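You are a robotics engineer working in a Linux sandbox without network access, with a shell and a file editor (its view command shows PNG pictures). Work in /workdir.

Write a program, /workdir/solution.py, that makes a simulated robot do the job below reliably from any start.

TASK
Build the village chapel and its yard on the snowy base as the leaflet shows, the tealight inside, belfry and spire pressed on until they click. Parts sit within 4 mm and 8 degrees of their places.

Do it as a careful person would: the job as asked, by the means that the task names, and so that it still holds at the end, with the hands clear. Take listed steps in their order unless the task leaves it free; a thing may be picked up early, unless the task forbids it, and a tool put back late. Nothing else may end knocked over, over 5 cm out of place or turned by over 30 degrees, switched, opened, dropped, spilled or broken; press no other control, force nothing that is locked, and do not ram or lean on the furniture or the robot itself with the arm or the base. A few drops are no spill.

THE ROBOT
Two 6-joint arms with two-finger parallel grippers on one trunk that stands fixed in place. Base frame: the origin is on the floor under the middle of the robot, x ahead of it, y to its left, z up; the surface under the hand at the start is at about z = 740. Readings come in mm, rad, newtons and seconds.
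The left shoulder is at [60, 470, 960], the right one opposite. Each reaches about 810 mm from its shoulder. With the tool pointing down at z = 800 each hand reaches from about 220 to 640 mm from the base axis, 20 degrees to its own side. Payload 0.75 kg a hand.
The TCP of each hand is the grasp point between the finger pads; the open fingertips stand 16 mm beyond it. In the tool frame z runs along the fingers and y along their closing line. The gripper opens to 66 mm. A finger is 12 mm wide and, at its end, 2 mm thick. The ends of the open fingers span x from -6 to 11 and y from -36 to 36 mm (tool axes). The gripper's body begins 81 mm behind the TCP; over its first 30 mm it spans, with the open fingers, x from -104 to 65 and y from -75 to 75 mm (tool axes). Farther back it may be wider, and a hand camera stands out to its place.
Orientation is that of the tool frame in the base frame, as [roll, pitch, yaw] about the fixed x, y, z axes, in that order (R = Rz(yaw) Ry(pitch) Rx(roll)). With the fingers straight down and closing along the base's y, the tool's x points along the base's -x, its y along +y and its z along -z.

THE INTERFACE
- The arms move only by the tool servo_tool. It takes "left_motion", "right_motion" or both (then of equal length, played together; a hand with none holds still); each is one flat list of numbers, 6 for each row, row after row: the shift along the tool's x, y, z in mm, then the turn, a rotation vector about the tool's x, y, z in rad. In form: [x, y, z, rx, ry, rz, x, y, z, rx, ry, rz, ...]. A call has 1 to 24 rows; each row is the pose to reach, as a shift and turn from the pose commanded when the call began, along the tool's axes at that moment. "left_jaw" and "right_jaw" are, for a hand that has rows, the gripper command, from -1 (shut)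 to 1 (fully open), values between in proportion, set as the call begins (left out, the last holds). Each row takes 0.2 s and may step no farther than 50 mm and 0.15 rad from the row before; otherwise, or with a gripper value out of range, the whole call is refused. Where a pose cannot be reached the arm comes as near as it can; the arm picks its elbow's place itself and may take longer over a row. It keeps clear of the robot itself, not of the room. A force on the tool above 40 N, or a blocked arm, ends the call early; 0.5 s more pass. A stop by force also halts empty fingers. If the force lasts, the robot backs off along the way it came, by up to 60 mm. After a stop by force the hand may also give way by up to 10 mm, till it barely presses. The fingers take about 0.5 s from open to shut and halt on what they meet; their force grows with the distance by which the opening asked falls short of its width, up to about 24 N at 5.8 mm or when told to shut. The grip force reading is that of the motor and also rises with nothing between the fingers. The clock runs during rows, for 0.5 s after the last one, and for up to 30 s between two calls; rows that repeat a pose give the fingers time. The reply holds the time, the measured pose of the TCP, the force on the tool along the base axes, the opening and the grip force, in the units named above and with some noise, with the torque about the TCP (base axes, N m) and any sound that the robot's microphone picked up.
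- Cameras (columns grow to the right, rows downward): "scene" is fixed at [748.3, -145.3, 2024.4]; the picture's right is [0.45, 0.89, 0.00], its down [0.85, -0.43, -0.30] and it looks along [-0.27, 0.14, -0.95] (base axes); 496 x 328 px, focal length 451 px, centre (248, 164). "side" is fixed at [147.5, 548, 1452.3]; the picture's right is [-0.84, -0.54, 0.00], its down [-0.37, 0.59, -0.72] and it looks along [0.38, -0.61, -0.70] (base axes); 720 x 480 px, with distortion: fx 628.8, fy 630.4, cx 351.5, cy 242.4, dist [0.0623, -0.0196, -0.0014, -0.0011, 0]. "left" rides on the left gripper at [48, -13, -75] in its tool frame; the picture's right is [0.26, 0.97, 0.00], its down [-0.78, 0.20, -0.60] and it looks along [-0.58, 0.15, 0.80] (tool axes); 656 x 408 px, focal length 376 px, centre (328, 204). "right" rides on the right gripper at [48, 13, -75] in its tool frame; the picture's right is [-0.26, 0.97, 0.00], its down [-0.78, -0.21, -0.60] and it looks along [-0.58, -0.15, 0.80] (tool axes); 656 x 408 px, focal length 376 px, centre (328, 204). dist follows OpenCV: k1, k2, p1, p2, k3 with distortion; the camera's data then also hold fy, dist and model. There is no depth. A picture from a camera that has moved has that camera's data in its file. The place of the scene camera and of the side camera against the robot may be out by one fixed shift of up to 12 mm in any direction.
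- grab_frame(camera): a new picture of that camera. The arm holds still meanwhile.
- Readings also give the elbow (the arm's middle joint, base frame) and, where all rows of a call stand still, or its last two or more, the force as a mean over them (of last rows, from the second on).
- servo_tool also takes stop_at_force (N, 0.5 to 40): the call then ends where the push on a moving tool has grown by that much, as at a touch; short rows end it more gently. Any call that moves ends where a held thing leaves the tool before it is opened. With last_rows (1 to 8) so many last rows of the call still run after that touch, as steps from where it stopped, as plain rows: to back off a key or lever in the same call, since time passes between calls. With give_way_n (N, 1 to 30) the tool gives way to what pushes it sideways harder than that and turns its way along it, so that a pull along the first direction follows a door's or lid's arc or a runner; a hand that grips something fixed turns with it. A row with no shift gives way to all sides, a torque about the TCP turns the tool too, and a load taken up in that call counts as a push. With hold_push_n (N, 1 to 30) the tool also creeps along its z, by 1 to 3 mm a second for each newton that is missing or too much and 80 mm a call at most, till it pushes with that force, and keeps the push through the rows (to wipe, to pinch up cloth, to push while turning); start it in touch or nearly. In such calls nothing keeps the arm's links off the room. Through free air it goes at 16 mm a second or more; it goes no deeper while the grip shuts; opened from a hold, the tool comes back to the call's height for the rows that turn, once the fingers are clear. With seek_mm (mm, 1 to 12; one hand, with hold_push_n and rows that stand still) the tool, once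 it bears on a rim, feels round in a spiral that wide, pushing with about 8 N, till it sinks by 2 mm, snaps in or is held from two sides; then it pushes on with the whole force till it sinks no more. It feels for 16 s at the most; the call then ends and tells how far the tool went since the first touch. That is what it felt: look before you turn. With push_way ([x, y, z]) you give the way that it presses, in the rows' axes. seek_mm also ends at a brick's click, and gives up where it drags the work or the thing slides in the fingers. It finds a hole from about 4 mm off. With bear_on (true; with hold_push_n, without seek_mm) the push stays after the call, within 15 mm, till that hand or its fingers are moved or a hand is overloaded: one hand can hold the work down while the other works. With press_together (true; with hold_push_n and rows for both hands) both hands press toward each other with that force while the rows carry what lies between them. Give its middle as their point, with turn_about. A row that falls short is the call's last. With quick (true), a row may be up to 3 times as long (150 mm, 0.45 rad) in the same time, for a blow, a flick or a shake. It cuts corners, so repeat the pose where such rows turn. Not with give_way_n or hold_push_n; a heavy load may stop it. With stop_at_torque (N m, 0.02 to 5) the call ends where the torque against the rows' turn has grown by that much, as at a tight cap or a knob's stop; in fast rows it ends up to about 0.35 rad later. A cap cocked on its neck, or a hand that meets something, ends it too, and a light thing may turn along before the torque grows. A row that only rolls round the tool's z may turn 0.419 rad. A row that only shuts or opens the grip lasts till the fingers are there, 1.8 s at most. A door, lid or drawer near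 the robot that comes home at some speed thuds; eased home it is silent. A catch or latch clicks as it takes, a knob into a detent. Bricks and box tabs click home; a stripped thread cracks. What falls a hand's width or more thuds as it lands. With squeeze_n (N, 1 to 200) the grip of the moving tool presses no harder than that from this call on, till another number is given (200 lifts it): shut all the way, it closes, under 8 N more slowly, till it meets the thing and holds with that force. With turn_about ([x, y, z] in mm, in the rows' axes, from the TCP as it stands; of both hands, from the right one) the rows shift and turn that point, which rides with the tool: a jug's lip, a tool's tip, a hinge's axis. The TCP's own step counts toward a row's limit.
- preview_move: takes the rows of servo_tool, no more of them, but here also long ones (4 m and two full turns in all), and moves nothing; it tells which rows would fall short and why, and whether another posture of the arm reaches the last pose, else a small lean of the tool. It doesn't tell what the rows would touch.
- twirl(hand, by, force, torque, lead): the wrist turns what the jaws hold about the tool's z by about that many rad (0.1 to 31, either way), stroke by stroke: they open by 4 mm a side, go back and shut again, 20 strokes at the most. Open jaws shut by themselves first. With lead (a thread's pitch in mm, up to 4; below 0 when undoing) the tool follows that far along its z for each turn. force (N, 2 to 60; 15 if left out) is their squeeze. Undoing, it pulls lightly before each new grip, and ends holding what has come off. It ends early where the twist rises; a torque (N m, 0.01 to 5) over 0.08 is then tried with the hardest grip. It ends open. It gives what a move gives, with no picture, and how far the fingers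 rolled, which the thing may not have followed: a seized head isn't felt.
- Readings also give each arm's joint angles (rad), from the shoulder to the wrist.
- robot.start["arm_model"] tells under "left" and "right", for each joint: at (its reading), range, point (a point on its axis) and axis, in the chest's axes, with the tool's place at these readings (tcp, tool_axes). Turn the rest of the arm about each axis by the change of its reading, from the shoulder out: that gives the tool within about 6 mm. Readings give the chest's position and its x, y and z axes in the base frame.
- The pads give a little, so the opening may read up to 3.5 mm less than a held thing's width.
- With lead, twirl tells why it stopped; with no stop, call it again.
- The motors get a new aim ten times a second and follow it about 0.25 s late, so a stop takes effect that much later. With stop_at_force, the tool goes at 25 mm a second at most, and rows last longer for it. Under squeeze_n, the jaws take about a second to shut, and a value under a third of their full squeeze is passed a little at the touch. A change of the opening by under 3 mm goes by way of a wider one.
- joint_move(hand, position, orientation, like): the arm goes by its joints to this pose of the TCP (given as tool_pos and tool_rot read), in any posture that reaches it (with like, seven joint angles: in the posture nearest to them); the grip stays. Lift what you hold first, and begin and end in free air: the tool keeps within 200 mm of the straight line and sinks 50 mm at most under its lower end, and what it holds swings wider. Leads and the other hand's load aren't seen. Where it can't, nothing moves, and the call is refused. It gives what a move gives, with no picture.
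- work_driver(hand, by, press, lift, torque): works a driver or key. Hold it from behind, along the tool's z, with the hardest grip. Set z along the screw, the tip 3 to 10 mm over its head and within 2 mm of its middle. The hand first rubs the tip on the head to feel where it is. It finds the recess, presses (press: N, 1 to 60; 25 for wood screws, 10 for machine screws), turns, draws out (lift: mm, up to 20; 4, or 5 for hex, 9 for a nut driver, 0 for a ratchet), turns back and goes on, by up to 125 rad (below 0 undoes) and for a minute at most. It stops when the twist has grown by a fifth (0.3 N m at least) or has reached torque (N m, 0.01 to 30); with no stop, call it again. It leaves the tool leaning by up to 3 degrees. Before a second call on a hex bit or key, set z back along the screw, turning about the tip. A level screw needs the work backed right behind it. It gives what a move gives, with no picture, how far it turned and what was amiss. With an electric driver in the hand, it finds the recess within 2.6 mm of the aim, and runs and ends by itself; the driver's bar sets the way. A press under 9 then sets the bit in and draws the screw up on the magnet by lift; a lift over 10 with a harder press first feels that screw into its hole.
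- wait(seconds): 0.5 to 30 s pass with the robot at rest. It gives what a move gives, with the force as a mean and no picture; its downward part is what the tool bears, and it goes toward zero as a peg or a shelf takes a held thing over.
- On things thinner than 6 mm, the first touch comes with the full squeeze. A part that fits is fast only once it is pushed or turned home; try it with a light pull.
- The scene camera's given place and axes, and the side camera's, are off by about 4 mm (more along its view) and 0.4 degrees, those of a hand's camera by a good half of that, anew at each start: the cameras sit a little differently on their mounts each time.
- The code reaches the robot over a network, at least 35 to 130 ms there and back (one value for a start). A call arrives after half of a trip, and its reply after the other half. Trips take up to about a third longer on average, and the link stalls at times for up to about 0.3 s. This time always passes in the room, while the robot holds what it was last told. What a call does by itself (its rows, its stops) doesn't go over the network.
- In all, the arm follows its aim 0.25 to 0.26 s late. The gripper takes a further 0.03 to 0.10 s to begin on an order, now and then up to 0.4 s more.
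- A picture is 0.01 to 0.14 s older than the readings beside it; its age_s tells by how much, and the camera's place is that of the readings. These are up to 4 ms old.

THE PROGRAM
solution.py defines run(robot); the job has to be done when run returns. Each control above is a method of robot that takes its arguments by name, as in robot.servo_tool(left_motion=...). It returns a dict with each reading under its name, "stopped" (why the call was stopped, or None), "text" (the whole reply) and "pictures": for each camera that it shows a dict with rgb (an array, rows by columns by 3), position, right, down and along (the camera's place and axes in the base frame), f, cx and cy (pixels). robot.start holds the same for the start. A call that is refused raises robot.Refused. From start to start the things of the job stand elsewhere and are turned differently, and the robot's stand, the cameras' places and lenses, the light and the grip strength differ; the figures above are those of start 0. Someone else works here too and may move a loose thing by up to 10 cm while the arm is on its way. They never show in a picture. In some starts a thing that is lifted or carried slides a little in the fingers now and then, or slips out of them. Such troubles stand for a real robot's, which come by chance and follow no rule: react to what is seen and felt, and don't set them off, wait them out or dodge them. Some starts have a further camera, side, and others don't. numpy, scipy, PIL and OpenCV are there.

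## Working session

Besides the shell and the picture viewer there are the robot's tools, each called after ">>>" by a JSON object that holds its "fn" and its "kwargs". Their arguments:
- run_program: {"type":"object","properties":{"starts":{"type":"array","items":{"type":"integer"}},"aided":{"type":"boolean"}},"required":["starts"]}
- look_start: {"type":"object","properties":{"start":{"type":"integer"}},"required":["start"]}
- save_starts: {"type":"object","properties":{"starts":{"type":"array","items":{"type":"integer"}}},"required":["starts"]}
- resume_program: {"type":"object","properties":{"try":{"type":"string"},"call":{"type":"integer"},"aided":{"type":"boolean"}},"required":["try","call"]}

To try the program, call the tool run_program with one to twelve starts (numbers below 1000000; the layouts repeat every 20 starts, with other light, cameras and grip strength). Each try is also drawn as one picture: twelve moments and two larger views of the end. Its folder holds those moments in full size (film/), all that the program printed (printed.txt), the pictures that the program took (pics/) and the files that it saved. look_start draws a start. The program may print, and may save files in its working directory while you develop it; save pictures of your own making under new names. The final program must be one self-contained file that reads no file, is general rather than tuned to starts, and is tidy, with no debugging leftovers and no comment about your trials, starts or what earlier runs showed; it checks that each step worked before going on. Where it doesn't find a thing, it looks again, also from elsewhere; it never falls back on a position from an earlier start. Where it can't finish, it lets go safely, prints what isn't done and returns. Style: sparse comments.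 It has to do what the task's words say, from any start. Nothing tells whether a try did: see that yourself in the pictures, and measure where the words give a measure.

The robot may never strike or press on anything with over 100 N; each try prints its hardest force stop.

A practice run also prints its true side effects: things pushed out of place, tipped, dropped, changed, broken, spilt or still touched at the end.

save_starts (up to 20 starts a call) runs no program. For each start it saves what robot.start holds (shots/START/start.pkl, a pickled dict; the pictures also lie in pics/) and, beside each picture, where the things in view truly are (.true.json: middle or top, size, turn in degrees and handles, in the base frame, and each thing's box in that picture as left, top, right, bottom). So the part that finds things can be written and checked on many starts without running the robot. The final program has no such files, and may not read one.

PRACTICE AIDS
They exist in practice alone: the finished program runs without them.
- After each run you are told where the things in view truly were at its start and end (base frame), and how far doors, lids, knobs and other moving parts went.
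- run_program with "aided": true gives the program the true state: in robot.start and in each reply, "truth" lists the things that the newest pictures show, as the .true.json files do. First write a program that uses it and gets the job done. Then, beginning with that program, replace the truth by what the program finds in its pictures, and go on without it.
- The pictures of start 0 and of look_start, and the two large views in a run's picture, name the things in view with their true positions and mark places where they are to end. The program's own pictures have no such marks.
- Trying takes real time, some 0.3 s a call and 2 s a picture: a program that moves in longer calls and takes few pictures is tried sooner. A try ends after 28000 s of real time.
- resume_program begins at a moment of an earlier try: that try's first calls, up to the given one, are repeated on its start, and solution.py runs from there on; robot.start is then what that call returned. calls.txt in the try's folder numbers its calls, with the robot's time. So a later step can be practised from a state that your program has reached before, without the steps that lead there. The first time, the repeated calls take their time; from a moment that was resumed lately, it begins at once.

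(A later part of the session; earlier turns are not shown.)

```bash
cd /workdir && sed -n 1,420p src/h_task.py
```

```text
# ---------------------------------------------------------------- the job

AREAS = {  # where to search first, and among which headings
    "base": (((380, 620), (-150, 120)), np.arange(-114, -65, 4)),
    "rack": (((360, 560), (90, 290)), np.arange(-110, -69, 4)),
    "strip": (((240, 450), (-160, 80)), np.arange(-118, -61, 4)),
    "roof": (((380, 680), (-320, -120)), np.arange(-120, -59, 7.5)),
    "leaflet": (((630, 780), (-150, 200)), np.arange(-110, -69, 4))}
LOOSE = ("tealight", "belfry", "spire")
SPOTS = [(380, -215), (500, -215), (330, -100), (330, 60), (420, 190), (560, -120), (540, 170)]
CHAPEL = ["tealight", "door gable", "window gable", "wall 1", "wall 2", "roof", "belfry", "spire"]
YARD = ["tree 1", "tree 2", "tall tree", "lantern", "snowman", "fence 1", "fence 2", "fence 3", "fence 4"]
NEARBY = lattice(*[np.linspace(-2.4, 2.4, 13)] * 2)


class Stuck(Exception):
    """A step can't be done."""


class Lost(Exception):
    """A part isn't where it was believed to be."""


class Seat:
    """A place for a part on a support (None: the table), and where to aim at it."""

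    def __init__(self, part, support, T):
        self.part, self.support, self.T = part, support, T
        how, final = HANDLING[part.kind], support is part.world[SUPPORTS.get(part.name, "base")]
        self.levels, self.rise = (how.levels, how.rise) if final else ((TAB,) * bool(support), TAB)
        self.clicks = final and part.name in SUPPORTS
        self.ground = support if support and not support.parent else part.world["base"]
        self.bodies = list(dict.fromkeys([part, support or self.ground, self.ground]))
        self.aim_afresh()

    def turned(self, angle):
        return Seat(self.part, self.support, self.T @ turn(EZ, angle))

    def pose(self):
        return self.T if self.support is None else self.support.pose() @ self.T

    def offset(self):
        return between(self.pose(), self.part.pose())

    def height(self):
        """How far the part's foot is over the seat; if it leans much, its higher end."""
        foot = self.part.corners()[self.part.corners()[:, 2] < 1]
        over = (apply(self.part.pose(), foot) - apply(self.pose(), foot))[:, 2]
        return max(over.mean(), over.max() - 1.2)

    def holds(self):
        """Whether the part sits in it."""
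        d = self.offset()
        return norm(d[:3]) < 3 and norm(d[3:]) < 6 * DEG

    def vacant(self):
        return all(norm((body.pose() - self.pose())[:3, 3]) > 8 for body in self.part.world.present())

    def tool(self, height):
        return raised(self.pose(), height) @ pose((*self.aim, 0)) @ inv(self.part.T)

    def aim_afresh(self):
        self.aim, self.drift, self.odds = np.zeros(2), np.zeros(2), np.exp(-norm(NEARBY) ** 2)

    def missed(self, at):
        """Aim at the likeliest spot that is left after a miss, allowing for the arm's drift."""
        self.odds *= 1 - 0.5 * np.exp(-norm(NEARBY - at) ** 2 / 0.6)
        self.drift = np.clip(self.drift + 0.25 * (at - self.aim - self.drift), -1.5, 1.5)
        self.aim = NEARBY[self.odds.argmax()] - self.drift


class Builder:
    def __init__(self, robot):
        self.robot, self.world = robot, World()
        self.left, self.right = self.arms = [Arm(self.world, robot, side) for side in SIDES]
        self.scene = Frame(self.world, "scene", None, Picture(robot.start["pictures"]["scene"]).T, spread(5, 5, 7, 0.4, 0.4, 0.4))
        self.base = self.world["base"]

    # moving and looking

    def go(self, arm, q, gap=None):
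        """Take an arm to a posture along a free way."""
        if q is None:
            return False
        for _ in range(3):
            room = Room(arm)
            early = gap is not None and (gap < arm.gap or room.clearance(arm.q, gap) > 10)
            way = room.route(q, max(gap, arm.gap) if early else arm.gap)
            if way is None:
                return False
            path = []
            for a, b in zip(way, way[1:]):
                far = norm(arm.pose(a)[:3, 3] - arm.pose(b)[:3, 3]) + 1
                path += [a + (b - a) * s for s in (min(15 / far, 0.3), max(1 - 30 / far, 0.5), max(1 - 10 / far, 0.8), 1)]
            if arm.follow(path, jaw=gap if early else None) and norm(arm.pose()[:3, 3] - arm.pose(q)[:3, 3]) < 16:
                return gap is None or early or arm.set_jaw(gap)
            arm.anchor()
            self.check_hold(arm)
        return False

    def withdraw(self, arm):
        """Take an empty hand away, if need be after the other."""
        def away(a):
            return not self.world.carried_by(a) and (norm(a.q - home(a)) < 0.2 or self.go(a, home(a), OPEN))

        if not (away(arm) or away(arm.other()) and away(arm)):
            raise Stuck(f"the {arm.side} arm has no free way back")

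    def look(self, arm, bodies, strictly=False):
        """True if the first of the bodies is met, False if it isn't there, None if it is out of view."""
        return self.world.register(arm.picture(), arm.camera, bodies, needed(bodies[0]) + 0.16 * strictly).get(bodies[0])

    def take_view(self, arm, bodies, point, interest=None, **options):
        """Bring an empty hand's camera to where it tells most."""
        return any(self.go(arm, q, OPEN) for q in viewpoints(arm, bodies, point, interest, **options)[:4])

    def study(self, arm, bodies, point, interest, strictly=False, **options):
        return self.look(arm, bodies, strictly) if self.take_view(arm, bodies, point, interest, **options) else None

    # finding things

    def spot(self, pic, camera, body, box, yaws, enough=0.55):
        """Search a picture for a thing that stands on the table."""
        score, T = self.world.scan(pic, camera, body, box, yaws, 0, 1.5 if camera is self.scene else 2)
        LOG("spot", body.name, score, None if T is None else T[:3, 3])
        return score > 0.08 and self.adopt(pic, camera, body, [T], spread(8, 8, 0.2, 0.05, 0.05, 3 * (len(yaws) > 1)), enough)

    def spot_fallen(self, pic, camera, part, box):
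        """Search a picture for a part that may lie any way and on anything."""
        pic.discount(camera.pose(), self.world.scenery([part]))
        found = [self.world.scan(pic, camera, part, box, np.arange(0, 360, 7.5) if tilt else self.headings(part), tilt, 2)
                 for tilt in HANDLING[part.kind].rests]
        pic.maps.clear()
        LOG("spot fallen", part.name, [(round(float(s), 2), T[:3, 3].round()) for s, T in found if T is not None])
        poses = [raised(T, 10) for score, T in found if score > 0.06]
        return poses and self.adopt(pic, camera, part, poses, spread(9, 9, 9, 5, 5, 3 * (part.kind == "roof")), 0.5)

    def adopt(self, pic, camera, body, poses, sd, enough):
        """Move a body to the best of some poses, if the picture bears that out."""
        kept = body.parent, body.T
        body.put(None, poses[0], sd)
        if poses[1:]:
            self.world.reconsider(pic, camera, [body], poses[1:], 0)
        if self.world.register(pic, camera, [body], enough).get(body):
            return True
        body.put(*kept, spread(3, 3, 0.2, 0.05, 0.05, 1))
        return False

    def search(self, bodies, spots, fallen=False):
        """Look down on some spots of the table till the things are found."""
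        for x, y in spots:
            arm = self.left if y > 0 else self.right
            self.withdraw(arm.other())
            if self.take_view(arm, [], np.array([x, y, TABLE_Z]), distances=(330, 380), heights=(75, 85)):
                pic, box = arm.picture(), ((x - 130, x + 130), (y - 120, y + 120))
                bodies = [b for b in bodies if not (self.spot_fallen(pic, arm.camera, b, box) if fallen
                                                    else self.spot(pic, arm.camera, b, box, self.headings(b)))]
            if not bodies:
                return True
        return False

    def headings(self, body):
        if body.name == "roof":
            return np.arange(-180, 0, 7.5)
        return np.arange(-134, -45, 4) if body.name in AREAS else (0,)

    def search_again(self, body, fallen=False):
        here = body.pose()[:2, 3] if body.known() else np.mean(AREAS[body.name][0], 1) if body.name in AREAS else SPOTS[0]
        spots = [here] + sorted(SPOTS, key=lambda s: norm(np.subtract(s, here)))
        if not (not fallen and self.search([body], spots) or body.name in PLACES and self.search([body], spots, True)):
            raise Stuck(f"the {body.kind} can't be found")

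    def survey(self):
        """Find everything, and learn how the arms truly lie against their readings."""
        world = self.world
        for arm in self.arms:
            world.register(arm.sample, arm.camera, arm.fingers)
            arm.anchor()
            arm.follow([home(arm)])
        pic = Picture(self.robot.grab_frame(camera="scene")["pictures"]["scene"])
        for name, (box, yaws) in AREAS.items():
            self.spot(pic, self.scene, world[name], box, yaws, 0.4)
        if not self.base.known():
            self.search_again(self.base)
        for arm, board in ((self.left, "rack"), (self.right, "strip")):
            interest = np.eye(len(world.P))[arm.cols][:9] * np.r_[np.full(6, 300), 1, 1, 1][:, None]
            bodies = [b for b in (self.base, world[board], world["roof"]) if b.known()]
            for far in (380, 300, 260, 220):
                if self.study(arm, bodies, self.base.pose()[:3, 3], interest, distances=(far,), heights=(40, 60, 80)):
                    arm.caution /= 2
            self.withdraw(arm)
            arm.caution = 0
        self.search([world[name] for name in LOOSE], SPOTS)
        for name in ("rack", "strip", "roof"):
            if not world[name].known():
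                self.search_again(world[name])

    # bringing the base within reach

    def effort(self, shift):
        """How hard the far plates would be to set, were the base shifted by so much."""
        plates = [self.world[name] for name in CHAPEL[1:5]]
        kept, costs = [(b, b.parent, b.T) for b in plates + [self.base]], []
        self.base.T = pose(shift) @ self.base.T
        for part in plates:
            costs.append(plan_move(self.left, part.pose(), self.place(part)).cost)
            part.parent, part.T = self.base, PLACES[part.name]
        for body, parent, T in kept:
            body.parent, body.T = parent, T
        return max(np.array(costs) - [1.6, 1.6, 3.2, 2.7])

    def best_shift(self):
        room, rim = Room(self.left, [self.base], alone=True), apply(self.base.pose(), self.base.hulls[0].cloud(8))
        rim[:, 2] = TABLE_Z + 16
        options = [(self.effort(np.zeros(3)) - 0.1, np.zeros(3))]
        for angle in np.array([12, 25, 40, 55]) * DEG:
            way, far = np.array([-np.cos(angle), np.sin(angle), 0]), 0
            while far < 42 and room.distance(rim + (far + 2) * way) > 4:
                far += 2
            options += [(max(self.effort(d * way), -0.45) + 0.003 * d, d * way) for d in (0.6 * far, far)]
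        return min(options, key=lambda option: option[0])[1]

    def draw_base(self):
        """Slide the base a little nearer, by the web between slot and recess, if its far slots are hard to reach."""
        base = self.base
        goal = base.pose()[:3, 3] + self.best_shift()
        for _ in range(3):
            shift = (goal - base.pose()[:3, 3]) * [1, 1, 0]
            LOG("DRAW", shift)
            if norm(shift) < 6:
                return
            _, arm, grip, _ = self.plan(base.pose(), [(0, Seat(base, None, pose(shift) @ base.pose()))])
            if arm is None:
                return
            self.withdraw(arm.other())
            if self.grasp(arm, base, grip):
                before, more = arm.pose(), np.zeros(3)
                for _ in range(3):
                    arm.slide(pose(shift + more) @ before, step=4, free=False)
                    short = shift - (arm.pose() - before)[:3, 3] * [1, 1, 0]
                    if short @ shift < 2.5 * norm(shift):
                        break
                    more = 0.8 * (more + short)
                arm.ease()
                base.T = pose(shift - short) @ base.T
            arm.set_jaw(grip.opening)
            arm.slide(raised(arm.pose(), 40), free=False)
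            base.may_slide(2, 1.5)
            self.locate(arm, base)

    # taking a part

    def place(self, part):
        return Seat(part, self.world[SUPPORTS.get(part.name, "base")], PLACES[part.name])

    def plan(self, source, goals, limit=np.inf):
        """The easiest move to one of some goals, each given as the cost of going on from it and its seat."""
        best = Move(limit, None, None, None)
        for (onward, seat), arm in itertools.product(goals, self.arms):
            toll = 0.6 * (onward > 0)
            move = onward + toll < best.cost and plan_move(arm, source, seat, best.cost - toll)
            if move and move.arm:
                best = move._replace(cost=max(move.cost, onward) + toll)
        return best

    def sockets(self, part):
        """Vacant seats in which a part can stand on its way."""
        alike = [name for name in STORES if kind(name) == part.kind or {name, part.name} <= set(LINED_UP)]
        seats = [Seat(part, self.world[STORES[name][0]], STORES[name][1]) for name in alike]
        seats += [Seat(part, self.base, PLACES[name]) for name in alike if part.kind == "fence" and name != part.name]
        return [seat for seat in seats if seat.vacant()]

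    def clearings(self, part, tilts):
        """Seats on the bare table, one spot for each arm, in which a part can rest at these tilts."""
        room, spots = Room(self.left, [part], alone=True), lattice(np.arange(300, 600, 20), np.arange(-300, 300, 20))
        ring = np.c_[disc(0, 0, 45, 12) + disc(0, 0, 20, 6), np.full(18, TABLE_Z + 25)]
        free = np.array([room.distance(ring + [x, y, 0], 20) for x, y in spots])
        spots = [spots[np.argmax(free - 0.03 * norm(spots - [400, y]))] for y in (-220, 220)]
        return [Seat(part, None, pose((x, y, 0)) @ turn(EZ, yaw) @ part.resting(tilt))
                for x, y in spots for tilt in tilts for yaw in range(0, 360, 60 if tilt else 360)]

    def next_move(self, part):
        """A move to the part's place, or to a stop on the way if that makes it much easier."""
        goals, rests = [(0, self.place(part))], HANDLING[part.kind].rests
        best, tiers = self.plan(part.pose(), goals), [self.sockets(part)]
        if part.pose()[2, 2] < 0.9:
            tiers = [tiers[0] or self.clearings(part, rests[:1]), self.clearings(part, [t for t in rests if t][:1])]
        for tier in tiers:
            if best.cost > 2.2 and (tier is tiers[0] or best.cost > 5):
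                stops = [(self.plan(stop.pose(), goals, best.cost - 0.6).cost, stop) for stop in tier]
                stops.sort(key=lambda stop: stop[0])
                best = min(best, self.plan(part.pose(), stops, best.cost), key=lambda move: move.cost)
                goals += stops[:1]
        if best.arm is None:
            raise Stuck(f"there is no way to hold the {part.kind}")
        LOG("PLAN", part.name, best.arm.side, best.cost, getattr(best.seat.support, "name", None), best.seat.T[:3, 3], apply(best.grip.T, PAD), best.grip.width, round(180 - slant(best.grip.T)))
        return best

    def locate(self, arm, part):
        """Take a close look at a thing, and search for it if it has gone."""
        tried = []
        for attempt in range(6):
            holder = part.parent or part
            holder.may_slide(2, 0.7)
            if self.study(arm, [part, holder], part.middle(), part.against(arm), avoid=tried):
                return
            tried.append(arm.q)
            if attempt % 2 == (part is not holder) and attempt < 5:
                self.search_again(holder if attempt < 3 else part, attempt > 2)
                self.withdraw(arm.other())
        raise Stuck(f"the {part.kind} can't be found")

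    def grasp(self, arm, part, grip):
        """Close a hand on a part; False if it isn't there."""
        holder, arm.grip = part.parent or part, grip

        def over(height):
            return raised(part.pose() @ grip.T, height)

        if not self.go(arm, arm.solve(over(35)), grip.opening):
            raise Stuck(f"there is no free way to the {part.kind}")
        holder.may_slide(0.7, 0.2)
        if self.look(arm, [part, holder]) is False:
            return False
        arm.slide(over(12))
        arm.settle(over(9), 1.5, 2)
        arm.slide(over(0), free=False)
        self.look(arm, [part])
        arm.settle(over(0), 1.6, 2)
        arm.set_jaw(0)
        return arm.gap > max(1.8, grip.width - 8)

    def check_hold(self, arm):
        if self.world.carried_by(arm) and arm.gap < max(1.5, arm.grip.width - 12):
            raise Lost

    def lift(self, arm, origin):
        """Draw a part out of its seat; the fingers have centred it between them."""
        part, pad = origin.part, apply(arm.grip.T, PAD)
        part.attach(arm)
        part.loosen(spread(0.6, 1.2, 0.6, 1.2, 1.2, 1.2), inv(part.T) @ pose(PAD))
        row = np.zeros((1, len(self.world.P)))
        row[0, part.cols] = part.T[1, :3] @ np.c_[np.eye(3), -skew(pad)]
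        self.world.measure(row, -apply(part.T, pad)[1:2], [0.35])
        arm.slide(raised(arm.pose(), origin.rise + 4), step=5, free=False)
        self.check_hold(arm)
        arm.slide(raised(arm.pose(), 22))
        self.check_hold(arm)

    # setting it in

    def watch(self, arm, seat, eyes, shake=1.0, pivoted=False):
        """Measure a held part against its seat; what isn't met is sought farther off."""
        self.check_hold(arm)
        part, pics = seat.part, [(eye.picture(), eye.camera) for eye in eyes]
        if pivoted:
            part.loosen(spread(0.4, 0, 0.4, 0, 1.8, 0), inv(part.T) @ pose(PAD))
            guesses = [pose(PAD) @ turn(EY, angle) @ pose(-PAD) @ part.T for angle in (-11, -5, 5, 11)]
            self.world.reconsider(*pics[0], seat.bodies, guesses, 0.06)
        lost, astray = True, False
        for _ in range(3):
            part.loosen(spread(0.25, 0.1, 0.25, 0.5, 0.7, 0.25) * shake * lost, inv(part.T) @ pose(PAD))
            seat.ground.may_slide(3 * astray, 1.2 * astray)
            seen = [self.world.register(pic, camera, seat.bodies) for pic, camera in pics]
            lost, astray = ({s[body] for s in seen if body in s} == {False} for body in (part, seat.ground))
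            if not (lost or astray):
                break
            shake = min(5 * shake, 20)
        return not astray

    def lower(self, arm, seat, heights, free=False):
        """Take a held part through these heights over its seat; gives the height that it has come to."""
        path = [q for q in (arm.solve(seat.tool(dz), arm.q) for dz in heights) if q is not None]
        if not path:
            raise Stuck(f"the place of the {seat.part.kind} is out of reach")
        arm.follow(path, free)
        self.check_hold(arm)
        return seat.height()

    def lower_to(self, arm, seat, height, free=False):
        now = seat.height()
        return self.lower(arm, seat, np.linspace(now, height, int(abs(now - height) / 5) + 2)[1:], free)

    def thread(self, arm, seat, level):
        """Get a held part past a height at which it may catch, in short pecks."""
        free, eyes = level == seat.levels[0], [arm.other(), arm]
        self.lower_to(arm, seat, level + 6, free)
        self.watch(arm, seat, eyes)
        for peck in range(12):
            self.lower(arm, seat, [level + 7] * 2 * bool(peck) + [level + 2.5], free)
            if peck % 3 == 2:
                seat.ground.may_slide(0.4, 0.15)
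                self.watch(arm, seat, eyes, pivoted=True)
            LOG("peck", peck, seat.offset() * [1, 1, 1, 57, 57, 57], seat.aim)
            before = seat.offset()[:2]
            if self.lower(arm, seat, [level, level - 3]) < level - 0.8:
                self.watch(arm, seat, eyes[:1], pivoted=True)
                if seat.height() < level - 0.8:
                    return True
            seat.missed((before + seat.offset()[:2]) / 2)
        return False

    def press(self, arm, seat):
        """Push a part home in small steps, making up for the arm's give to the side."""
        start = seat.offset()[:2]
        for beyond in (2.5, 5, 7.5, 10, 13, 17)[:6 if seat.clicks else 3]:
            if "snap" in self.world.sounds:
                break
            height = self.lower_to(arm, seat, -beyond)
            LOG("seat", seat.offset() * [1, 1, 1, 57, 57, 57], arm.force, self.world.sounds)
            if height < 0.8 and not seat.clicks:
                break
            seat.aim = np.clip(seat.aim - 0.7 * (seat.offset()[:2] - start), -4, 4)
        arm.ease()

    def square_roof(self, arm, seat):
        """Pressing may slide the roof along its ridge: slide it back by the part that has clicked onto it."""
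        roof = self.world["roof"]
```

```bash
cd /workdir && sed -n 420,600p src/h_task.py
```

```text
        roof = self.world["roof"]
        for last in (False, False, False, True):
            roof.loosen(spread(0.2, 2.5, 0, 0, 0, 0.2))
            self.world.measure(seat.part.against(seat.support)[:2], -seat.offset()[:2], [0.5, 0.5])
            self.look(arm.other(), [roof, seat.part, self.base])
            off = (roof.T - PLACES["roof"])[1, 3]
            LOG("ROOF", off)
            if abs(off) < 1.5 or last:
                return
            arm.slide(pose(-off * self.base.pose()[:3, 1]) @ arm.pose(), free=False)
            arm.ease()

    def set_in(self, arm, seat):
        """Lower a held part into its seat and see that it is home."""
        for level in seat.levels:
            if seat.height() > level - 1 and not self.thread(arm, seat, level):
                return False
        for _ in range(0 if seat.levels else 5):
            self.lower_to(arm, seat, 8, True)
            self.watch(arm, seat, [arm.other()])
            self.lower(arm, seat, [5, 2])
            if norm(seat.offset()[:2]) < 1:
                break
        self.press(arm, seat)
        if seat.clicks:
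            return "snap" in self.world.sounds
        seat.ground.may_slide(0.8, 0.3)
        self.watch(arm, seat, [arm.other(), arm], 3, pivoted=True)
        LOG("seated", seat.offset() * [1, 1, 1, 57, 57, 57])
        return seat.height() < 3.5

    def deliver(self, arm, seat):
        """Bring a held part to a seat and set it in under the other hand's camera."""
        part, other, tried = seat.part, arm.other(), []
        if not any(self.go(arm, arm.solve(seat.tool(seat.rise + over))) for over in (25, 16, 10)):
            raise Stuck(f"there is no free way to the place of the {part.kind}")
        seat.ground.may_slide(0.5, 0.2)
        self.watch(arm, seat, [arm], 4)
        self.world.sounds = ""
        for _ in range(4):
            self.lower_to(arm, seat, seat.rise + 10, not tried)
            seat.aim_afresh()
            point = apply(seat.pose(), (0, 0, seat.rise + 15))
            self.take_view(other, seat.bodies, point, part.against(seat.support or seat.ground), avoid=tried)
            tried.append(other.q)
            if self.watch(arm, seat, [other]) and self.set_in(arm, seat):
                return
        raise Stuck(f"the {part.kind} doesn't go in")

    def release(self, arm):
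        arm.set_jaw(arm.grip.opening)
        arm.slide(raised(arm.pose(), 30), step=8)

    def let_go(self, arm, seat):
        """Leave a part in its seat; tells whether it is seen there."""
        part = seat.part
        if seat.clicks:
            self.square_roof(arm, seat)
            self.world["roof"].loosen(spread(0.2, 1, 0, 0, 0, 0.2))
        part.put(seat.support, seat.T, spread(1.2, 1.2, 1.5, 1, 1, 1) * (0.3 if seat.clicks else 1))
        seat.ground.may_slide(0.5, 0.2)
        self.release(arm)
        seen = [self.look(eye, seat.bodies, True) for eye in (arm.other(), arm)]
        LOG("PLACED", part.name, seen, seat.offset() * [1, 1, 1, 57, 57, 57])
        self.withdraw(arm.other())
        return seat.clicks or any(seen) and seat.holds() or self.confirm(seat)

    def confirm(self, seat):
        """Take fresh looks at a part that should be in its seat."""
        part, tried = seat.part, []
        arm = self.left if seat.pose()[1, 3] > self.base.pose()[1, 3] else self.right
        for eye in (arm, arm.other(), arm):
            self.withdraw(eye.other())
            part.loosen(spread(1.5, 1.5, 2.5, 3, 3, 2))
            seat.ground.may_slide(1, 0.4)
            seen = self.study(eye, seat.bodies, part.middle(), part.against(seat.ground), True, avoid=tried)
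            LOG("confirm" if seen and seat.holds() else "NOTE confirm", part.name, seen, seat.offset() * [1, 1, 1, 57, 57, 57])
            if seen and seat.holds():
                return True
            tried.append(eye.q)
        return False

    def put_back(self, arm, seat, origin):
        """Return a held part to where it was taken from."""
        arm.slide(raised(arm.pose(), np.clip(seat.rise + 16 - seat.height(), 0, seat.rise + 16)), free=False)
        self.withdraw(arm.other())
        self.deliver(arm, origin)
        self.let_go(arm, origin)

    def recover(self, arm, seats):
        """Find a part that has slipped out: in a seat that it was over, or wherever it has fallen."""
        part = seats[0].part
        part.attach(None)
        self.release(arm)
        slipped_at = part.T
        for seat in seats:
            if norm((seat.pose() - slipped_at)[:2, 3]) < 10:
                part.put(seat.support, seat.T, spread(1, 1, 1, 1, 1, 1))
                if self.confirm(seat):
                    return
        part.put(None, slipped_at, spread(1, 1, 1, 1, 1, 1))
        self.search_again(part, True)
        self.locate(self.left if part.T[1, 3] > 0 else self.right, part)

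    def carry(self, part):
        """Take a part from where it is to its place; gives the seat."""
        if not part.known():
            self.search_again(part)
        trouble = f"the {part.kind} can't be grasped"
        for _ in range(8):
            arm = self.next_move(part).arm
            self.withdraw(arm.other())
            seen_at = part.pose()[:3, 3]
            self.locate(arm, part)
            if norm(part.pose()[:3, 3] - seen_at) > 15:
                continue
            _, arm, grip, seat = self.next_move(part)
            self.withdraw(arm.other())
            origin = Seat(part, part.parent, part.T)
            try:
                if not self.grasp(arm, part, grip):
                    self.release(arm)
                    continue
                self.lift(arm, origin)
                try:
                    self.deliver(arm, seat)
                except Stuck as why:
                    trouble = str(why)
                    LOG("BACK", trouble)
                    self.put_back(arm, seat, origin)
                    self.locate(arm, self.base)
                    continue
                if not self.let_go(arm, seat):
                    trouble = f"the {part.kind} doesn't stay in its place"
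                elif norm((seat.pose() - self.place(part).pose())[:3, 3]) < 1:
                    return seat
            except Lost:
                LOG("LOST", part.name, part.pose()[:3, 3])
                trouble = f"the {part.kind} keeps slipping out of the fingers"
                self.recover(arm, [origin, seat])
        raise Stuck(trouble)

    def stand_clear(self):
        """Set down whatever is still held and take both hands away."""
        for arm in self.arms:
            for part in self.world.carried_by(arm):
                below = Room(arm).distance(apply(part.pose(), part.hulls[0].cloud(7)), 300)
                arm.slide(raised(arm.pose(), -max(below, 0)), free=False, stop_at_force=15)
                part.attach(None)
                self.release(arm)
        for arm in self.arms + self.arms:
            if norm(arm.q - home(arm)) > 0.2 and not self.go(arm, home(arm), OPEN):
                arm.slide(raised(arm.pose(), 40), free=False)


def run(robot):
    builder, todo, seats = Builder(robot), CHAPEL + YARD, {}
    try:
        builder.survey()
        builder.draw_base()
        for name in CHAPEL + YARD:
            seats[name] = builder.carry(builder.world[name])
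            todo.remove(name)
        for name in ["roof"] + YARD:
            if not builder.confirm(seats[name]):
                todo.append(name)
                builder.carry(builder.world[name])
                todo.remove(name)
        print("The chapel and its yard are built.")
    except (Stuck, robot.Refused) as why:
        print(f"Stopped, because {why}. Not in place: {', '.join(todo)}.")
    builder.stand_clear()
```

```bash
cd /workdir && cat src/g_plan.py src/d_parts.py
```

```text
# ---------------------------------------------------------------- planning

PAD = np.array([2.6, 0, 10.5])


class Room:
    """What one arm, and what it carries, has to keep clear of."""

    def __init__(self, arm, skip=(), extra=(), alone=False, near=False):
        world, other = arm.world, arm.other()
        self.arm = arm
        hulls = [(h, np.eye(4), 0) for h in FURNITURE] + [(h, T, 0) for body, T in extra for h in body.hulls]
        hulls += [(h, b.pose(), 0) for b in world.present() if b not in skip and b.root() is not arm for h in b.hulls]
        if not alone:
            parts = other.limbs() + [(f.solids, f.pose()) for f in other.fingers]
            hulls += [(h, T, 0 if near else 12) for solids, T in parts for h in solids]
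        hulls = [(h, T, margin + arm.caution) for h, T, margin in hulls]
        self.planes = [(h.planes @ inv(T) - [0, 0, 0, margin]).astype(np.float32) for h, T, margin in hulls]
        self.middles = np.array([apply(T, h.middle) for h, T, _ in hulls])
        self.radii = np.array([h.radius + margin for h, _, margin in hulls])
        self.all, self.first = np.vstack(self.planes), np.cumsum([0] + [len(p) for p in self.planes[:-1]])
        held = [apply(inv(arm.pose()) @ b.pose(), h.cloud(7)) for b in world.present() if b.root() is arm for h in b.hulls]
        self.load = np.vstack(held) if held else None

    def distance(self, X, most=30.0):
        middle = (X.min(0) + X.max(0)) / 2
        radius = norm(X - middle).max() + most
        near = np.maximum.reduceat(self.all[:, :3] @ middle + self.all[:, 3], self.first) < radius
        near = np.flatnonzero(near & (norm(self.middles - middle) < self.radii + radius))
        X = np.vstack([X.T, np.ones(len(X))]).astype(np.float32)
        return min([most] + [(self.planes[i] @ X).max(0).min() for i in near])

    def hand(self, T, gap):
        finger = self.arm.clouds[0] + [0, gap / 2, 0]
        return min(self.distance(apply(T, np.vstack([finger, finger * [1, -1, 1]]))),
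                   self.distance(apply(T, self.arm.clouds[1])) - 2)

    def clearance(self, q, gap, loaded=True):
        T = self.arm.pose(q)
        found = [self.hand(T, gap)] + [self.distance(apply(M, X)) for M, X in zip(self.arm.links(q), self.arm.clouds[2:])]
        return min(found + [self.distance(apply(T, self.load))] if loaded and self.load is not None else found)

    def steps(self, a, b, step):
        n = int(abs(b - a) @ [600, 600, 450, 200, 250, 120] / 1.5 / step) + 1
        return [a + (b - a) * (i + 1) / n for i in range(n)]

    def route(self, goal, gap):
        """Joint angles at the corners of a free way to the goal, or None."""
        arm = self.arm
        nodes = [arm.q, goal, home(arm)] + retreats(arm, arm.q) + retreats(arm, goal)
        for wide, aside in ((20, 35), (10, 70), (4, 0)):
            way = self.connect(nodes, gap, wide)
            if way or not aside:
                return way
            nodes += [q for end in nodes[:2] for q in sidesteps(arm, end, aside) if self.clearance(q, gap) > wide / 3]

    def connect(self, nodes, gap, wide):
        """The shortest way through some of the nodes, from the first to the second, that is so wide between its ends."""
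        ends = [(self.clearance(q, gap), self.arm.pose(q)[:3, 3]) for q in nodes[:2]]

        def free(a, b):
            for q in self.steps(a, b, min(12, wide + 2))[::-1]:
                p = self.arm.pose(q)[:3, 3]
                if self.clearance(q, gap) < min([wide] + [c - 2 + wide * norm(p - tip) / 130 for c, tip in ends]):
                    return False
            return True

        length = norm((np.array(nodes)[:, None] - nodes) * [6, 6, 4, 2, 2, 0.7]) + 0.2
        checked = set()
        while True:
            far, before = dijkstra(length, indices=0, return_predecessors=True)
            if far[1] == np.inf:
                return None
            way = [1]
            while way[0]:
                way.insert(0, before[way[0]])
            for i, j in zip(way, way[1:]):
                if (i, j) not in checked and not free(nodes[i], nodes[j]):
                    length[i, j] = length[j, i] = np.inf
                    break
                checked.add((i, j))
            else:
                return [nodes[i] for i in way]


def home(arm):
    return np.array([0.1, -0.25, 1.55, 0, 1.55, 0.1])


def retreats(arm, q):
    """Postures above and behind this one."""
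    T = arm.pose(q)
    inward = np.r_[arm.chain.shoulder[:2] - T[:2, 3], 0]
    inward /= norm(inward)
    shifts = [up * EZ + back * inward for up, back in ((25, 0), (60, 0), (110, 15), (170, 40), (230, 90), (120, 130))]
    found = [arm.solve(pose(shift) @ T, q) for shift in shifts + [-70 * T[:3, 2] + 10 * EZ]]
    return [q for q in found if q is not None]


def sidesteps(arm, q, far):
    found = [arm.solve(pose((x, y, up)) @ arm.pose(q), q) for x, y in disc(0, 0, far, 8) for up in (5, far)]
    return [q for q in found if q is not None]


def awkward(q):
    """A cost for postures near full stretch, a straight wrist or a limit."""
    if q is None or not 0.12 < q[4] < 1.8 or abs(q[3]) > 2.2 or abs(q[5]) > 2.85 or q[1] > 1.175:
        return np.inf
    return (8 * max(0, 0.5 - (q[2] - ELBOW)) ** 2 + 6 * max(0, 0.45 - q[4]) ** 2 + 0.3 * max(0, abs(q[3]) - 1) ** 2
            + max(0, abs(q[5]) - 2.5) + 200 * max(0, q[1] - 1.1) ** 2)


def cramped(clearance):
    return np.inf if clearance < 1.0 else 4 / clearance


ANY_WAY, TWO_WAYS = tuple(range(0, 360, 15)), (0, 180)
ACROSS = turn(EZ, 90)
Grip = namedtuple("Grip", "cost T opening width")
Move = namedtuple("Move", "cost arm grip seat")


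def pinch(pads, opening, width, tilts=(0, 125), frame=np.eye(4)):
    """Grips that close along a frame's y, the pads at places (x, z, cost) and the fingers leaning toward +x."""
    return [Grip(cost + (tilt / 60) ** 2 + 0.1 * flip,
                 frame @ pose((x, 0, z)) @ turn(EY, 180 - tilt) @ turn(EZ, 180 * flip) @ pose(-PAD), opening, width)
            for x, z, cost in pads for tilt in range(tilts[0], tilts[1] + 1, 5) for flip in (0, 1)]


class Handling:
    """How a kind of part is held and set in.

    turns: those that change nothing in its shape; facing: it has a front all the same;
    levels: heights over its place at which it may catch; rise: the height from which it must come straight down;
    rests: the tilts at which it can come to rest on the table.
    """

    def __init__(self, grips, turns=ANY_WAY, facing=False, levels=(TAB,), rise=None, rests=()):
        self.grips, self.turns, self.facing = sorted(grips, key=lambda grip: grip.cost), turns, facing
        self.levels, self.rise, self.rests = levels, rise or levels[0], rests


GABLE = Handling(pinch([(0, 97, 0), (-14, 87, 0.1), (-24, 77, 0.3), (-44.5, 56, 0.9)], 20, 5, (0, 80)), TWO_WAYS, True, (9.1,))
HANDLING = {
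    "base": Handling(pinch([(0, -0.5, 0)], 18.2, 16, (-65, 65), pose((CHAPEL_X, -1.1, 0))), (0,)),
    "door gable": GABLE, "window gable": GABLE,
    "wall": Handling(pinch([(0, 52, 0), (12, 53, 0.1), (-12, 53, 0.1), (22, 54, 0.2), (-22, 54, 0.2), (-49, 52, 0.9)],
                           16, 5, (0, 75)), TWO_WAYS, levels=(68, 38.7, 32.6), rise=72),
    "fence": Handling(pinch([(0, 29.5, 0), (-12, 29.5, 0.2), (12, 29.5, 0.2), (-24, 29, 0.6), (24, 29, 0.6)], 16, 4, (0, 65))
                      + pinch([(0, 25, 0.6)], OPEN, 56, (0, 65), ACROSS), TWO_WAYS),
    "roof": Handling(pinch([(x, 72, abs(x) / 40) for x in (-14, -25, -36, -47, 14)], 32, 15.4, (0, 65), ACROSS),
                     TWO_WAYS, levels=(), rise=60, rests=(0,)),
    "tealight": Handling(pinch([(0, 19, 0)], 54, 36), levels=(RECESS,), rests=(0, 90, 132)),
    "belfry": Handling(pinch([(0, 17, 0)], 46, 28), levels=(12.5,), rests=(0, 90)),
    "spire": Handling(pinch([(0, 10, 0)], 48, 31.4), rests=(0, 110)),
    "tree": Handling(pinch([(0, 24, 0)], 46, 22) + pinch([(0, 42, 3)], 40, 20), rests=(107, 63)),
    "tall tree": Handling(pinch([(0, 23, 0)], 52, 26) + pinch([(0, 52, 3)], 42, 22), rests=(102, 60)),
    "lantern": Handling(pinch([(0, 73, 0), (-2, 73, 1)], 32, 15), rests=(88,)),
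    "snowman": Handling(pinch([(0, 43, 0)], 36, 19), facing=True, rests=(100, 64)),
}


def hold_cost(room, where, grip, rise):
    """The cost of holding a part at a place, and of coming there from above."""
    arm, T = room.arm, where @ grip.T
    q = arm.solve(T) if abs(T[2, 1]) < 0.2 and T[2, 2] < -0.1 else None
    cost = awkward(q)
    if cost < np.inf:
        cost = max(cost, awkward(arm.solve(raised(T, rise), q)))
    if cost < np.inf:
        cost += cramped(min(room.clearance(q, grip.opening, False), room.hand(raised(T, rise / 2), grip.opening) + 2))
    return cost


def plan_move(arm, source, seat, limit=np.inf):
    """The best way for one arm to bring a part from a pose to a seat."""
    how, target = HANDLING[seat.part.kind], seat.pose()
    room, best = Room(arm, [seat.part], alone=True), Move(limit, None, None, None)
    for grip in how.grips:
        if grip.cost + 0.27 > best.cost:
            break
        here = np.array([hold_cost(room, source @ turn(EZ, a), grip, 25) for a in how.turns])
        if grip.cost + here.min() < best.cost:
            there = np.array([hold_cost(room, target @ turn(EZ, a), grip, seat.rise + 16) for a in how.turns])
            i, j = [(here + there).argmin()] * 2 if how.facing and source[2, 2] > 0.9 else (here.argmin(), there.argmin())
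            if grip.cost + here[i] + there[j] < best.cost:
                best = Move(grip.cost + here[i] + there[j], arm, grip._replace(T=turn(EZ, how.turns[i]) @ grip.T),
                            seat.turned(how.turns[j] - how.turns[i]))
    return best


def viewpoints(arm, bodies, point, interest=None, distances=(170, 230, 300), heights=(20, 38, 58), avoid=()):
    """Postures that aim a hand's camera at a point; first those where it learns most about the rows of interest."""
    room, world, here, options = Room(arm), arm.world, arm.q, []
    back = turn(EX, -5) @ inv(arm.camera.T)
    for far, up, around in itertools.product(distances, heights, range(0, 360, 20)):
        eye = pose(point) @ turn(EZ, around) @ turn(EY, 90 + up) @ pose((0, 0, -far))
        found = [arm.solve(eye @ turn(EZ, roll) @ back) for roll in range(0, 360, 30)]
        found = [(awkward(q) + 0.05 * norm(q - here), q) for q in found if q is not None]
        options += sorted(found, key=lambda f: f[0])[:1]
    options = [(cost, q) for cost, q in sorted(options, key=lambda f: f[0])
               if cost < 1.5 and all(norm(q - a) > 0.3 for a in avoid) and room.clearance(q, arm.gap) > 15]
    if interest is None:
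        return [q for _, q in options]
    scored, prior = [], np.trace(interest @ world.P @ interest.T)
    for cost, q in options[::len(options) // 24 + 1]:
        arm.q, arm.now = q, None
        learnt = View(world, arm.sample, arm.camera, bodies).promise(interest)
        scored.append((np.log(prior - learnt) + 0.3 * cost, q))
    arm.q, arm.now = here, None
    return [q for _, q in sorted(scored, key=lambda s: s[0])]


# ---------------------------------------------------------------- the kit
# Parts have z = 0 at their lowest point; the base, rack and strip have it at their top.

CHAPEL_X, TAB = -20, 10
GABLE_SLOTS = {"door gable": -12, "window gable": 62}
FENCE_SLOTS = [(-113, -42, 90), (-72, -82, 0), (40, -82, 0), (113, -42, 90)]
HOLES = {"tree 1": (-106, 65), "tree 2": (96, 16), "tall tree": (80, 68), "lantern": (-72, -46), "snowman": (50, -40)}
RACKED = ["fence 1", "fence 2", "fence 3", "fence 4", "wall 1", "wall 2", "door gable", "window gable"]
LINED_UP = ["snowman", "tree 1", "tree 2", "lantern", "tall tree"]
RECESS, EAVES, RIDGE, BELFRY = 11.0, 44.8, 76.5, 32.1
TOP, BOTH = (1,), (0, 1)


def base_shape():
    marks = [(rect(CHAPEL_X, y, 50.6, 5.6), HOLE, TOP) for y in GABLE_SLOTS.values()]
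    marks += [(rect(x, y, *((4.6, 56.6) if a else (56.6, 4.6))), HOLE, TOP) for x, y, a in FENCE_SLOTS]
    marks += [(disc(x, y, 3.1, 12), HOLE, TOP) for x, y in HOLES.values()]
    marks += [(rect(CHAPEL_X, -31 - 18 * i, 26, 14), STONE, TOP) for i in range(4)]
    marks += [(disc(CHAPEL_X, 25, 18.3, 32), SHADE, TOP)]
    return ([Prism(rect(0, 0, 250, 190), -14.7, 0, SNOW, marks=marks, side=SHADE, step=6),
             Prism(rect(0, 0, 254, 194), -20, -14.7, WOOD, step=12)], [block((-127, 127), (-97, 97), (-20, 0))])


def board_shape(w, h):
    return [Prism(rect(0, 0, w, h), -16.4, 0, WOOD, step=6)], [block((-w / 2, w / 2), (-h / 2, h / 2), (-16.4, 0))]


def leaflet_shape():
    lean = turn(EX, 60)
    return ([Prism(rect(0, 152, 420, 297), -2, 0, PAPER, lean, step=10)],
            [np.maximum(apply(lean, block((-215, 215), (0, 305), (-20, 2))), [-215, -5, 0])])


def plate(poly, half, paint, marks=(), more=()):
    return ([Prism(poly, -half, half, paint, UPRIGHT, marks), *more],
            [np.array([(x, y, z) for x, z in poly for y in (-half, half)], float)])


def gable_shape(marks):
    return plate(mirrored([(25, 0), (25, TAB), (50, TAB), (50, 65.2), (40.3, 74.8), (40.3, 42.1), (34, 42.1),
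                           (34, 81.2), (0, 115.2)]), 2.5, BLUE, marks)


def window(y, r):
    return [(disc(0, y, r, 20), WHITE, BOTH), (disc(0, y, r - 2.2, 20), GOLD, BOTH)]


def wall_shape():
    marks = [(arch(x, 13.6 + t, 46.1 - t, 9.7 - t), paint, BOTH) for x in (-16, 16) for t, paint in ((0, WHITE), (2.2, GOLD))]
    return plate(mirrored([(34, 0), (34, 32.7), (40.2, 32.7), (40.2, 0), (50, 0), (50, 63.7)]), 2.5, BLUE, marks)


def fence_shape():
    poly = [(-28, 0), (28, 0)]
    for x in (24, 12, 0, -12, -24):
        poly += [(x + 4, 13)] * (x < 24) + [(x + 4, 36.7), (x, 41.6), (x - 4, 36.7)] + [(x - 4, 13)] * (x > -24)
    return plate(poly, 2, WHITE, more=[Prism(rect(0, 29.3, 50, 4.6), -1.7, 1.7, WHITE, UPRIGHT)])


def peg(z, height):
    return [(3.8, z, WOOD), (3.8, z + height - 2.6, WOOD), (2.8, z + height, WOOD), (0, z + height, WOOD)]


def roof_shape():
    slabs = mirrored([(0, 60.2), (61, 0), (63.9, 3.3), (0, 67)])
    ridge = mirrored([(0, 64.3), (7.6, 61.1), (7.6, RIDGE)])
    return ([Prism(slabs, -56, 56, SNOW, UPRIGHT, step=4), Prism(ridge, -55.5, 55.5, RED, UPRIGHT), Lathe(peg(RIDGE, 12.5))],
            [np.array([(x, y, z) for x, z in poly for y in (-56, 56)], float) for poly in (slabs, ridge)]
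            + [rounded((4, RIDGE), (4, RIDGE + 12.5))])


def belfry_shape():
    windows = [Prism(arch(0, 11, 26, 3.3), 13.4, 14.3, BLUE, turn(EZ, a) @ UPRIGHT) for a in range(0, 360, 60)]
    return ([Lathe([(0, 0, WAX), (14, 0, WAX), (14, BELFRY, WHITE)] + peg(BELFRY, 10))] + windows,
            [rounded((14, 0), (14, BELFRY)), rounded((4, BELFRY), (4, BELFRY + 11))])


def figure(stem, paint, rows, *hulls):
    return [Lathe([(0, 0, stem), (2.75, 0, stem), (2.75, TAB, paint)] + rows)], [rounded(*rows) for rows in hulls]


def tree_shape(paint, low, r, z, top):
    rows = [(7.3, TAB, WOOD), (7.3, 17, paint), (low, 19.5, paint), (r, z, paint), (1.9, top, paint), (0, top, paint)]
    return figure(WOOD, WOOD, rows, [(3, 0), (r, 20), (r, z), (2, top)])


def ball(r, z, a0, a1, n):
    return [(r * np.cos(a), z + r * np.sin(a), WHITE) for a in np.linspace(a0, a1, n) * DEG]


SHAPES = {
    "base": base_shape(), "rack": board_shape(116, 311), "strip": board_shape(280, 40), "leaflet": leaflet_shape(),
    "door gable": gable_shape([(arch(0, TAB, 60.4, 15.2), WHITE, BOTH), (arch(0, TAB, 57, 12), RED, BOTH)] + window(80.2, 10.2)),
    "window gable": gable_shape(window(60.1, 19.3)),
    "wall": wall_shape(), "fence": fence_shape(), "roof": roof_shape(), "belfry": belfry_shape(),
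    "tealight": ([Lathe([(0, 0, WAX), (17.9, 0, WAX), (17.9, 23.2, WHITE), (2.5, 23.2, GOLD), (4.5, 29, GOLD),
                         (0.8, 42, GOLD), (0, 42, GOLD)])], [rounded((18, 0), (18, 24)), rounded((4.5, 24), (3, 42))]),
    "spire": ([Lathe([(0, 0, GOLD), (15.9, 0, GOLD), (15.9, 11.2, GOLD), (5.9, 28.1, GOLD), (0.6, 54, GOLD), (0, 54, GOLD)])],
              [rounded((15.7, 0), (15.7, 11.7), (5.8, 29)), rounded((5.8, 29), (1, 55))]),
    "lantern": figure(BLACK, BLACK, [(6.4, TAB, BLACK), (6.4, 15.9, BLACK), (2.4, 23.4, BLACK), (2.4, 64.1, GOLD),
                                     (6.6, 64.1, GOLD), (8.4, 77.9, BLACK), (8.5, 77.9, BLACK), (0.3, 87.4, BLACK)],
                      [(3, 0), (6.4, 10), (6.4, 16), (3, 64)], [(6.6, 64), (8.5, 78), (1, 87.4)]),
    "snowman": figure(WOOD, WHITE, ball(13.4, 23.6, -66, 52, 8)[:-1] + [(8.9, 34.2, RED), (8.9, 37.2, RED)]
                      + ball(9.5, 42.3, -30, 40, 5)[:-1] + [(6.5, 49.4, BLACK), (8.7, 49.4, BLACK), (8.7, 50.6, BLACK),
                                                           (5.7, 50.6, BLACK), (5.7, 60.4, BLACK), (0, 60.4, BLACK)],
                      [(3, 0), (13.4, 20), (13.4, 27), (9, 36)], [(9, 36), (9.5, 42), (8.7, 51)], [(5.7, 51), (5.7, 60.4)]),
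    "tree": tree_shape(GREEN, 11.2, 15.9, 25.6, 70), "tall tree": tree_shape(TINSEL, 14.6, 18.1, 26.5, 100),
}


def kind(name):
    return name.rstrip(" 1234")


def finger_hulls():
    blade = np.vstack([block((-0.7, 8.3), (0, 1.5), (15, 15)), block((-24.3, 20.7), (6, 23.9), (-40, -40))])
    knuckle = [(18.8 + x, y, z - 52.2) for x, z in disc(0, 0, 10.6, 8) for y in (5.7, 25.6)]
    knuckle = np.vstack([knuckle, block((-25.5, 18.5), (5.7, 24), (-64, -40)), block((-18, 20), (-1, 20), (-81, -70))])
    return [[Hull(blade * [1, s, 1], FINGER, traced=-20), Hull(knuckle * [1, s, 1], HIDDEN)] for s in (1, -1)]


def palm_hulls(sign):
    bracket = [(x, y, z) for x, z in ((-101, -97), (-113, -120), (-70, -144), (-57, -120), (-30, -142), (-30, -124))
               for y in (-24, 24)]
    return [Hull(points, HIDDEN) for points in (block((-26, 36), (-75, 75), (-110, -81)), np.array(bracket, float),
                                                block((-34, 34), (-32, 32), (-220, -105)),
                                                block((47, 65), (4 * sign, 25 * sign), (-92, -77)))]


FINGERS = finger_hulls()
LIMBS = [Hull(block((-42, 42), (-42, 42), (-30, UPPER + 30)), HIDDEN), Hull(block((-34, 34), (-38, 38), (-30, FORE + 20)), HIDDEN)]
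FURNITURE = [Hull(block((230, 1000), (-900, 900), (600, TABLE_Z))), Hull(block((-300, 185), (-700, 700), (600, 840))),
             Hull(block((500, 1000), (-900, -430), (600, 900)))]

STORES = {**{name: ("rack", pose((0, 39 * i - 136.5, -10.3))) for i, name in enumerate(RACKED)},
          **{name: ("strip", pose((60 * i - 120, 0, -10.3))) for i, name in enumerate(LINED_UP)}}
SUPPORTS = {"belfry": "roof", "spire": "belfry"}
PLACES = {  # on the base, or on the part's support
    "tealight": pose((CHAPEL_X, 25, -RECESS)), "roof": pose((CHAPEL_X, 24, EAVES)),
    "belfry": pose((0, 0, RIDGE)), "spire": pose((0, 0, BELFRY)),
    "wall 1": pose((CHAPEL_X + 37, 25, 0)) @ turn(EZ, 90), "wall 2": pose((CHAPEL_X - 37, 25, 0)) @ turn(EZ, 90),
    **{name: pose((CHAPEL_X, y, -TAB)) for name, y in GABLE_SLOTS.items()},
    **{name: pose((x, y, -TAB)) for name, (x, y) in HOLES.items()},
    **{f"fence {4 - i}": pose((x, y, -TAB)) @ turn(EZ, a) for i, (x, y, a) in enumerate(FENCE_SLOTS)},
}
```

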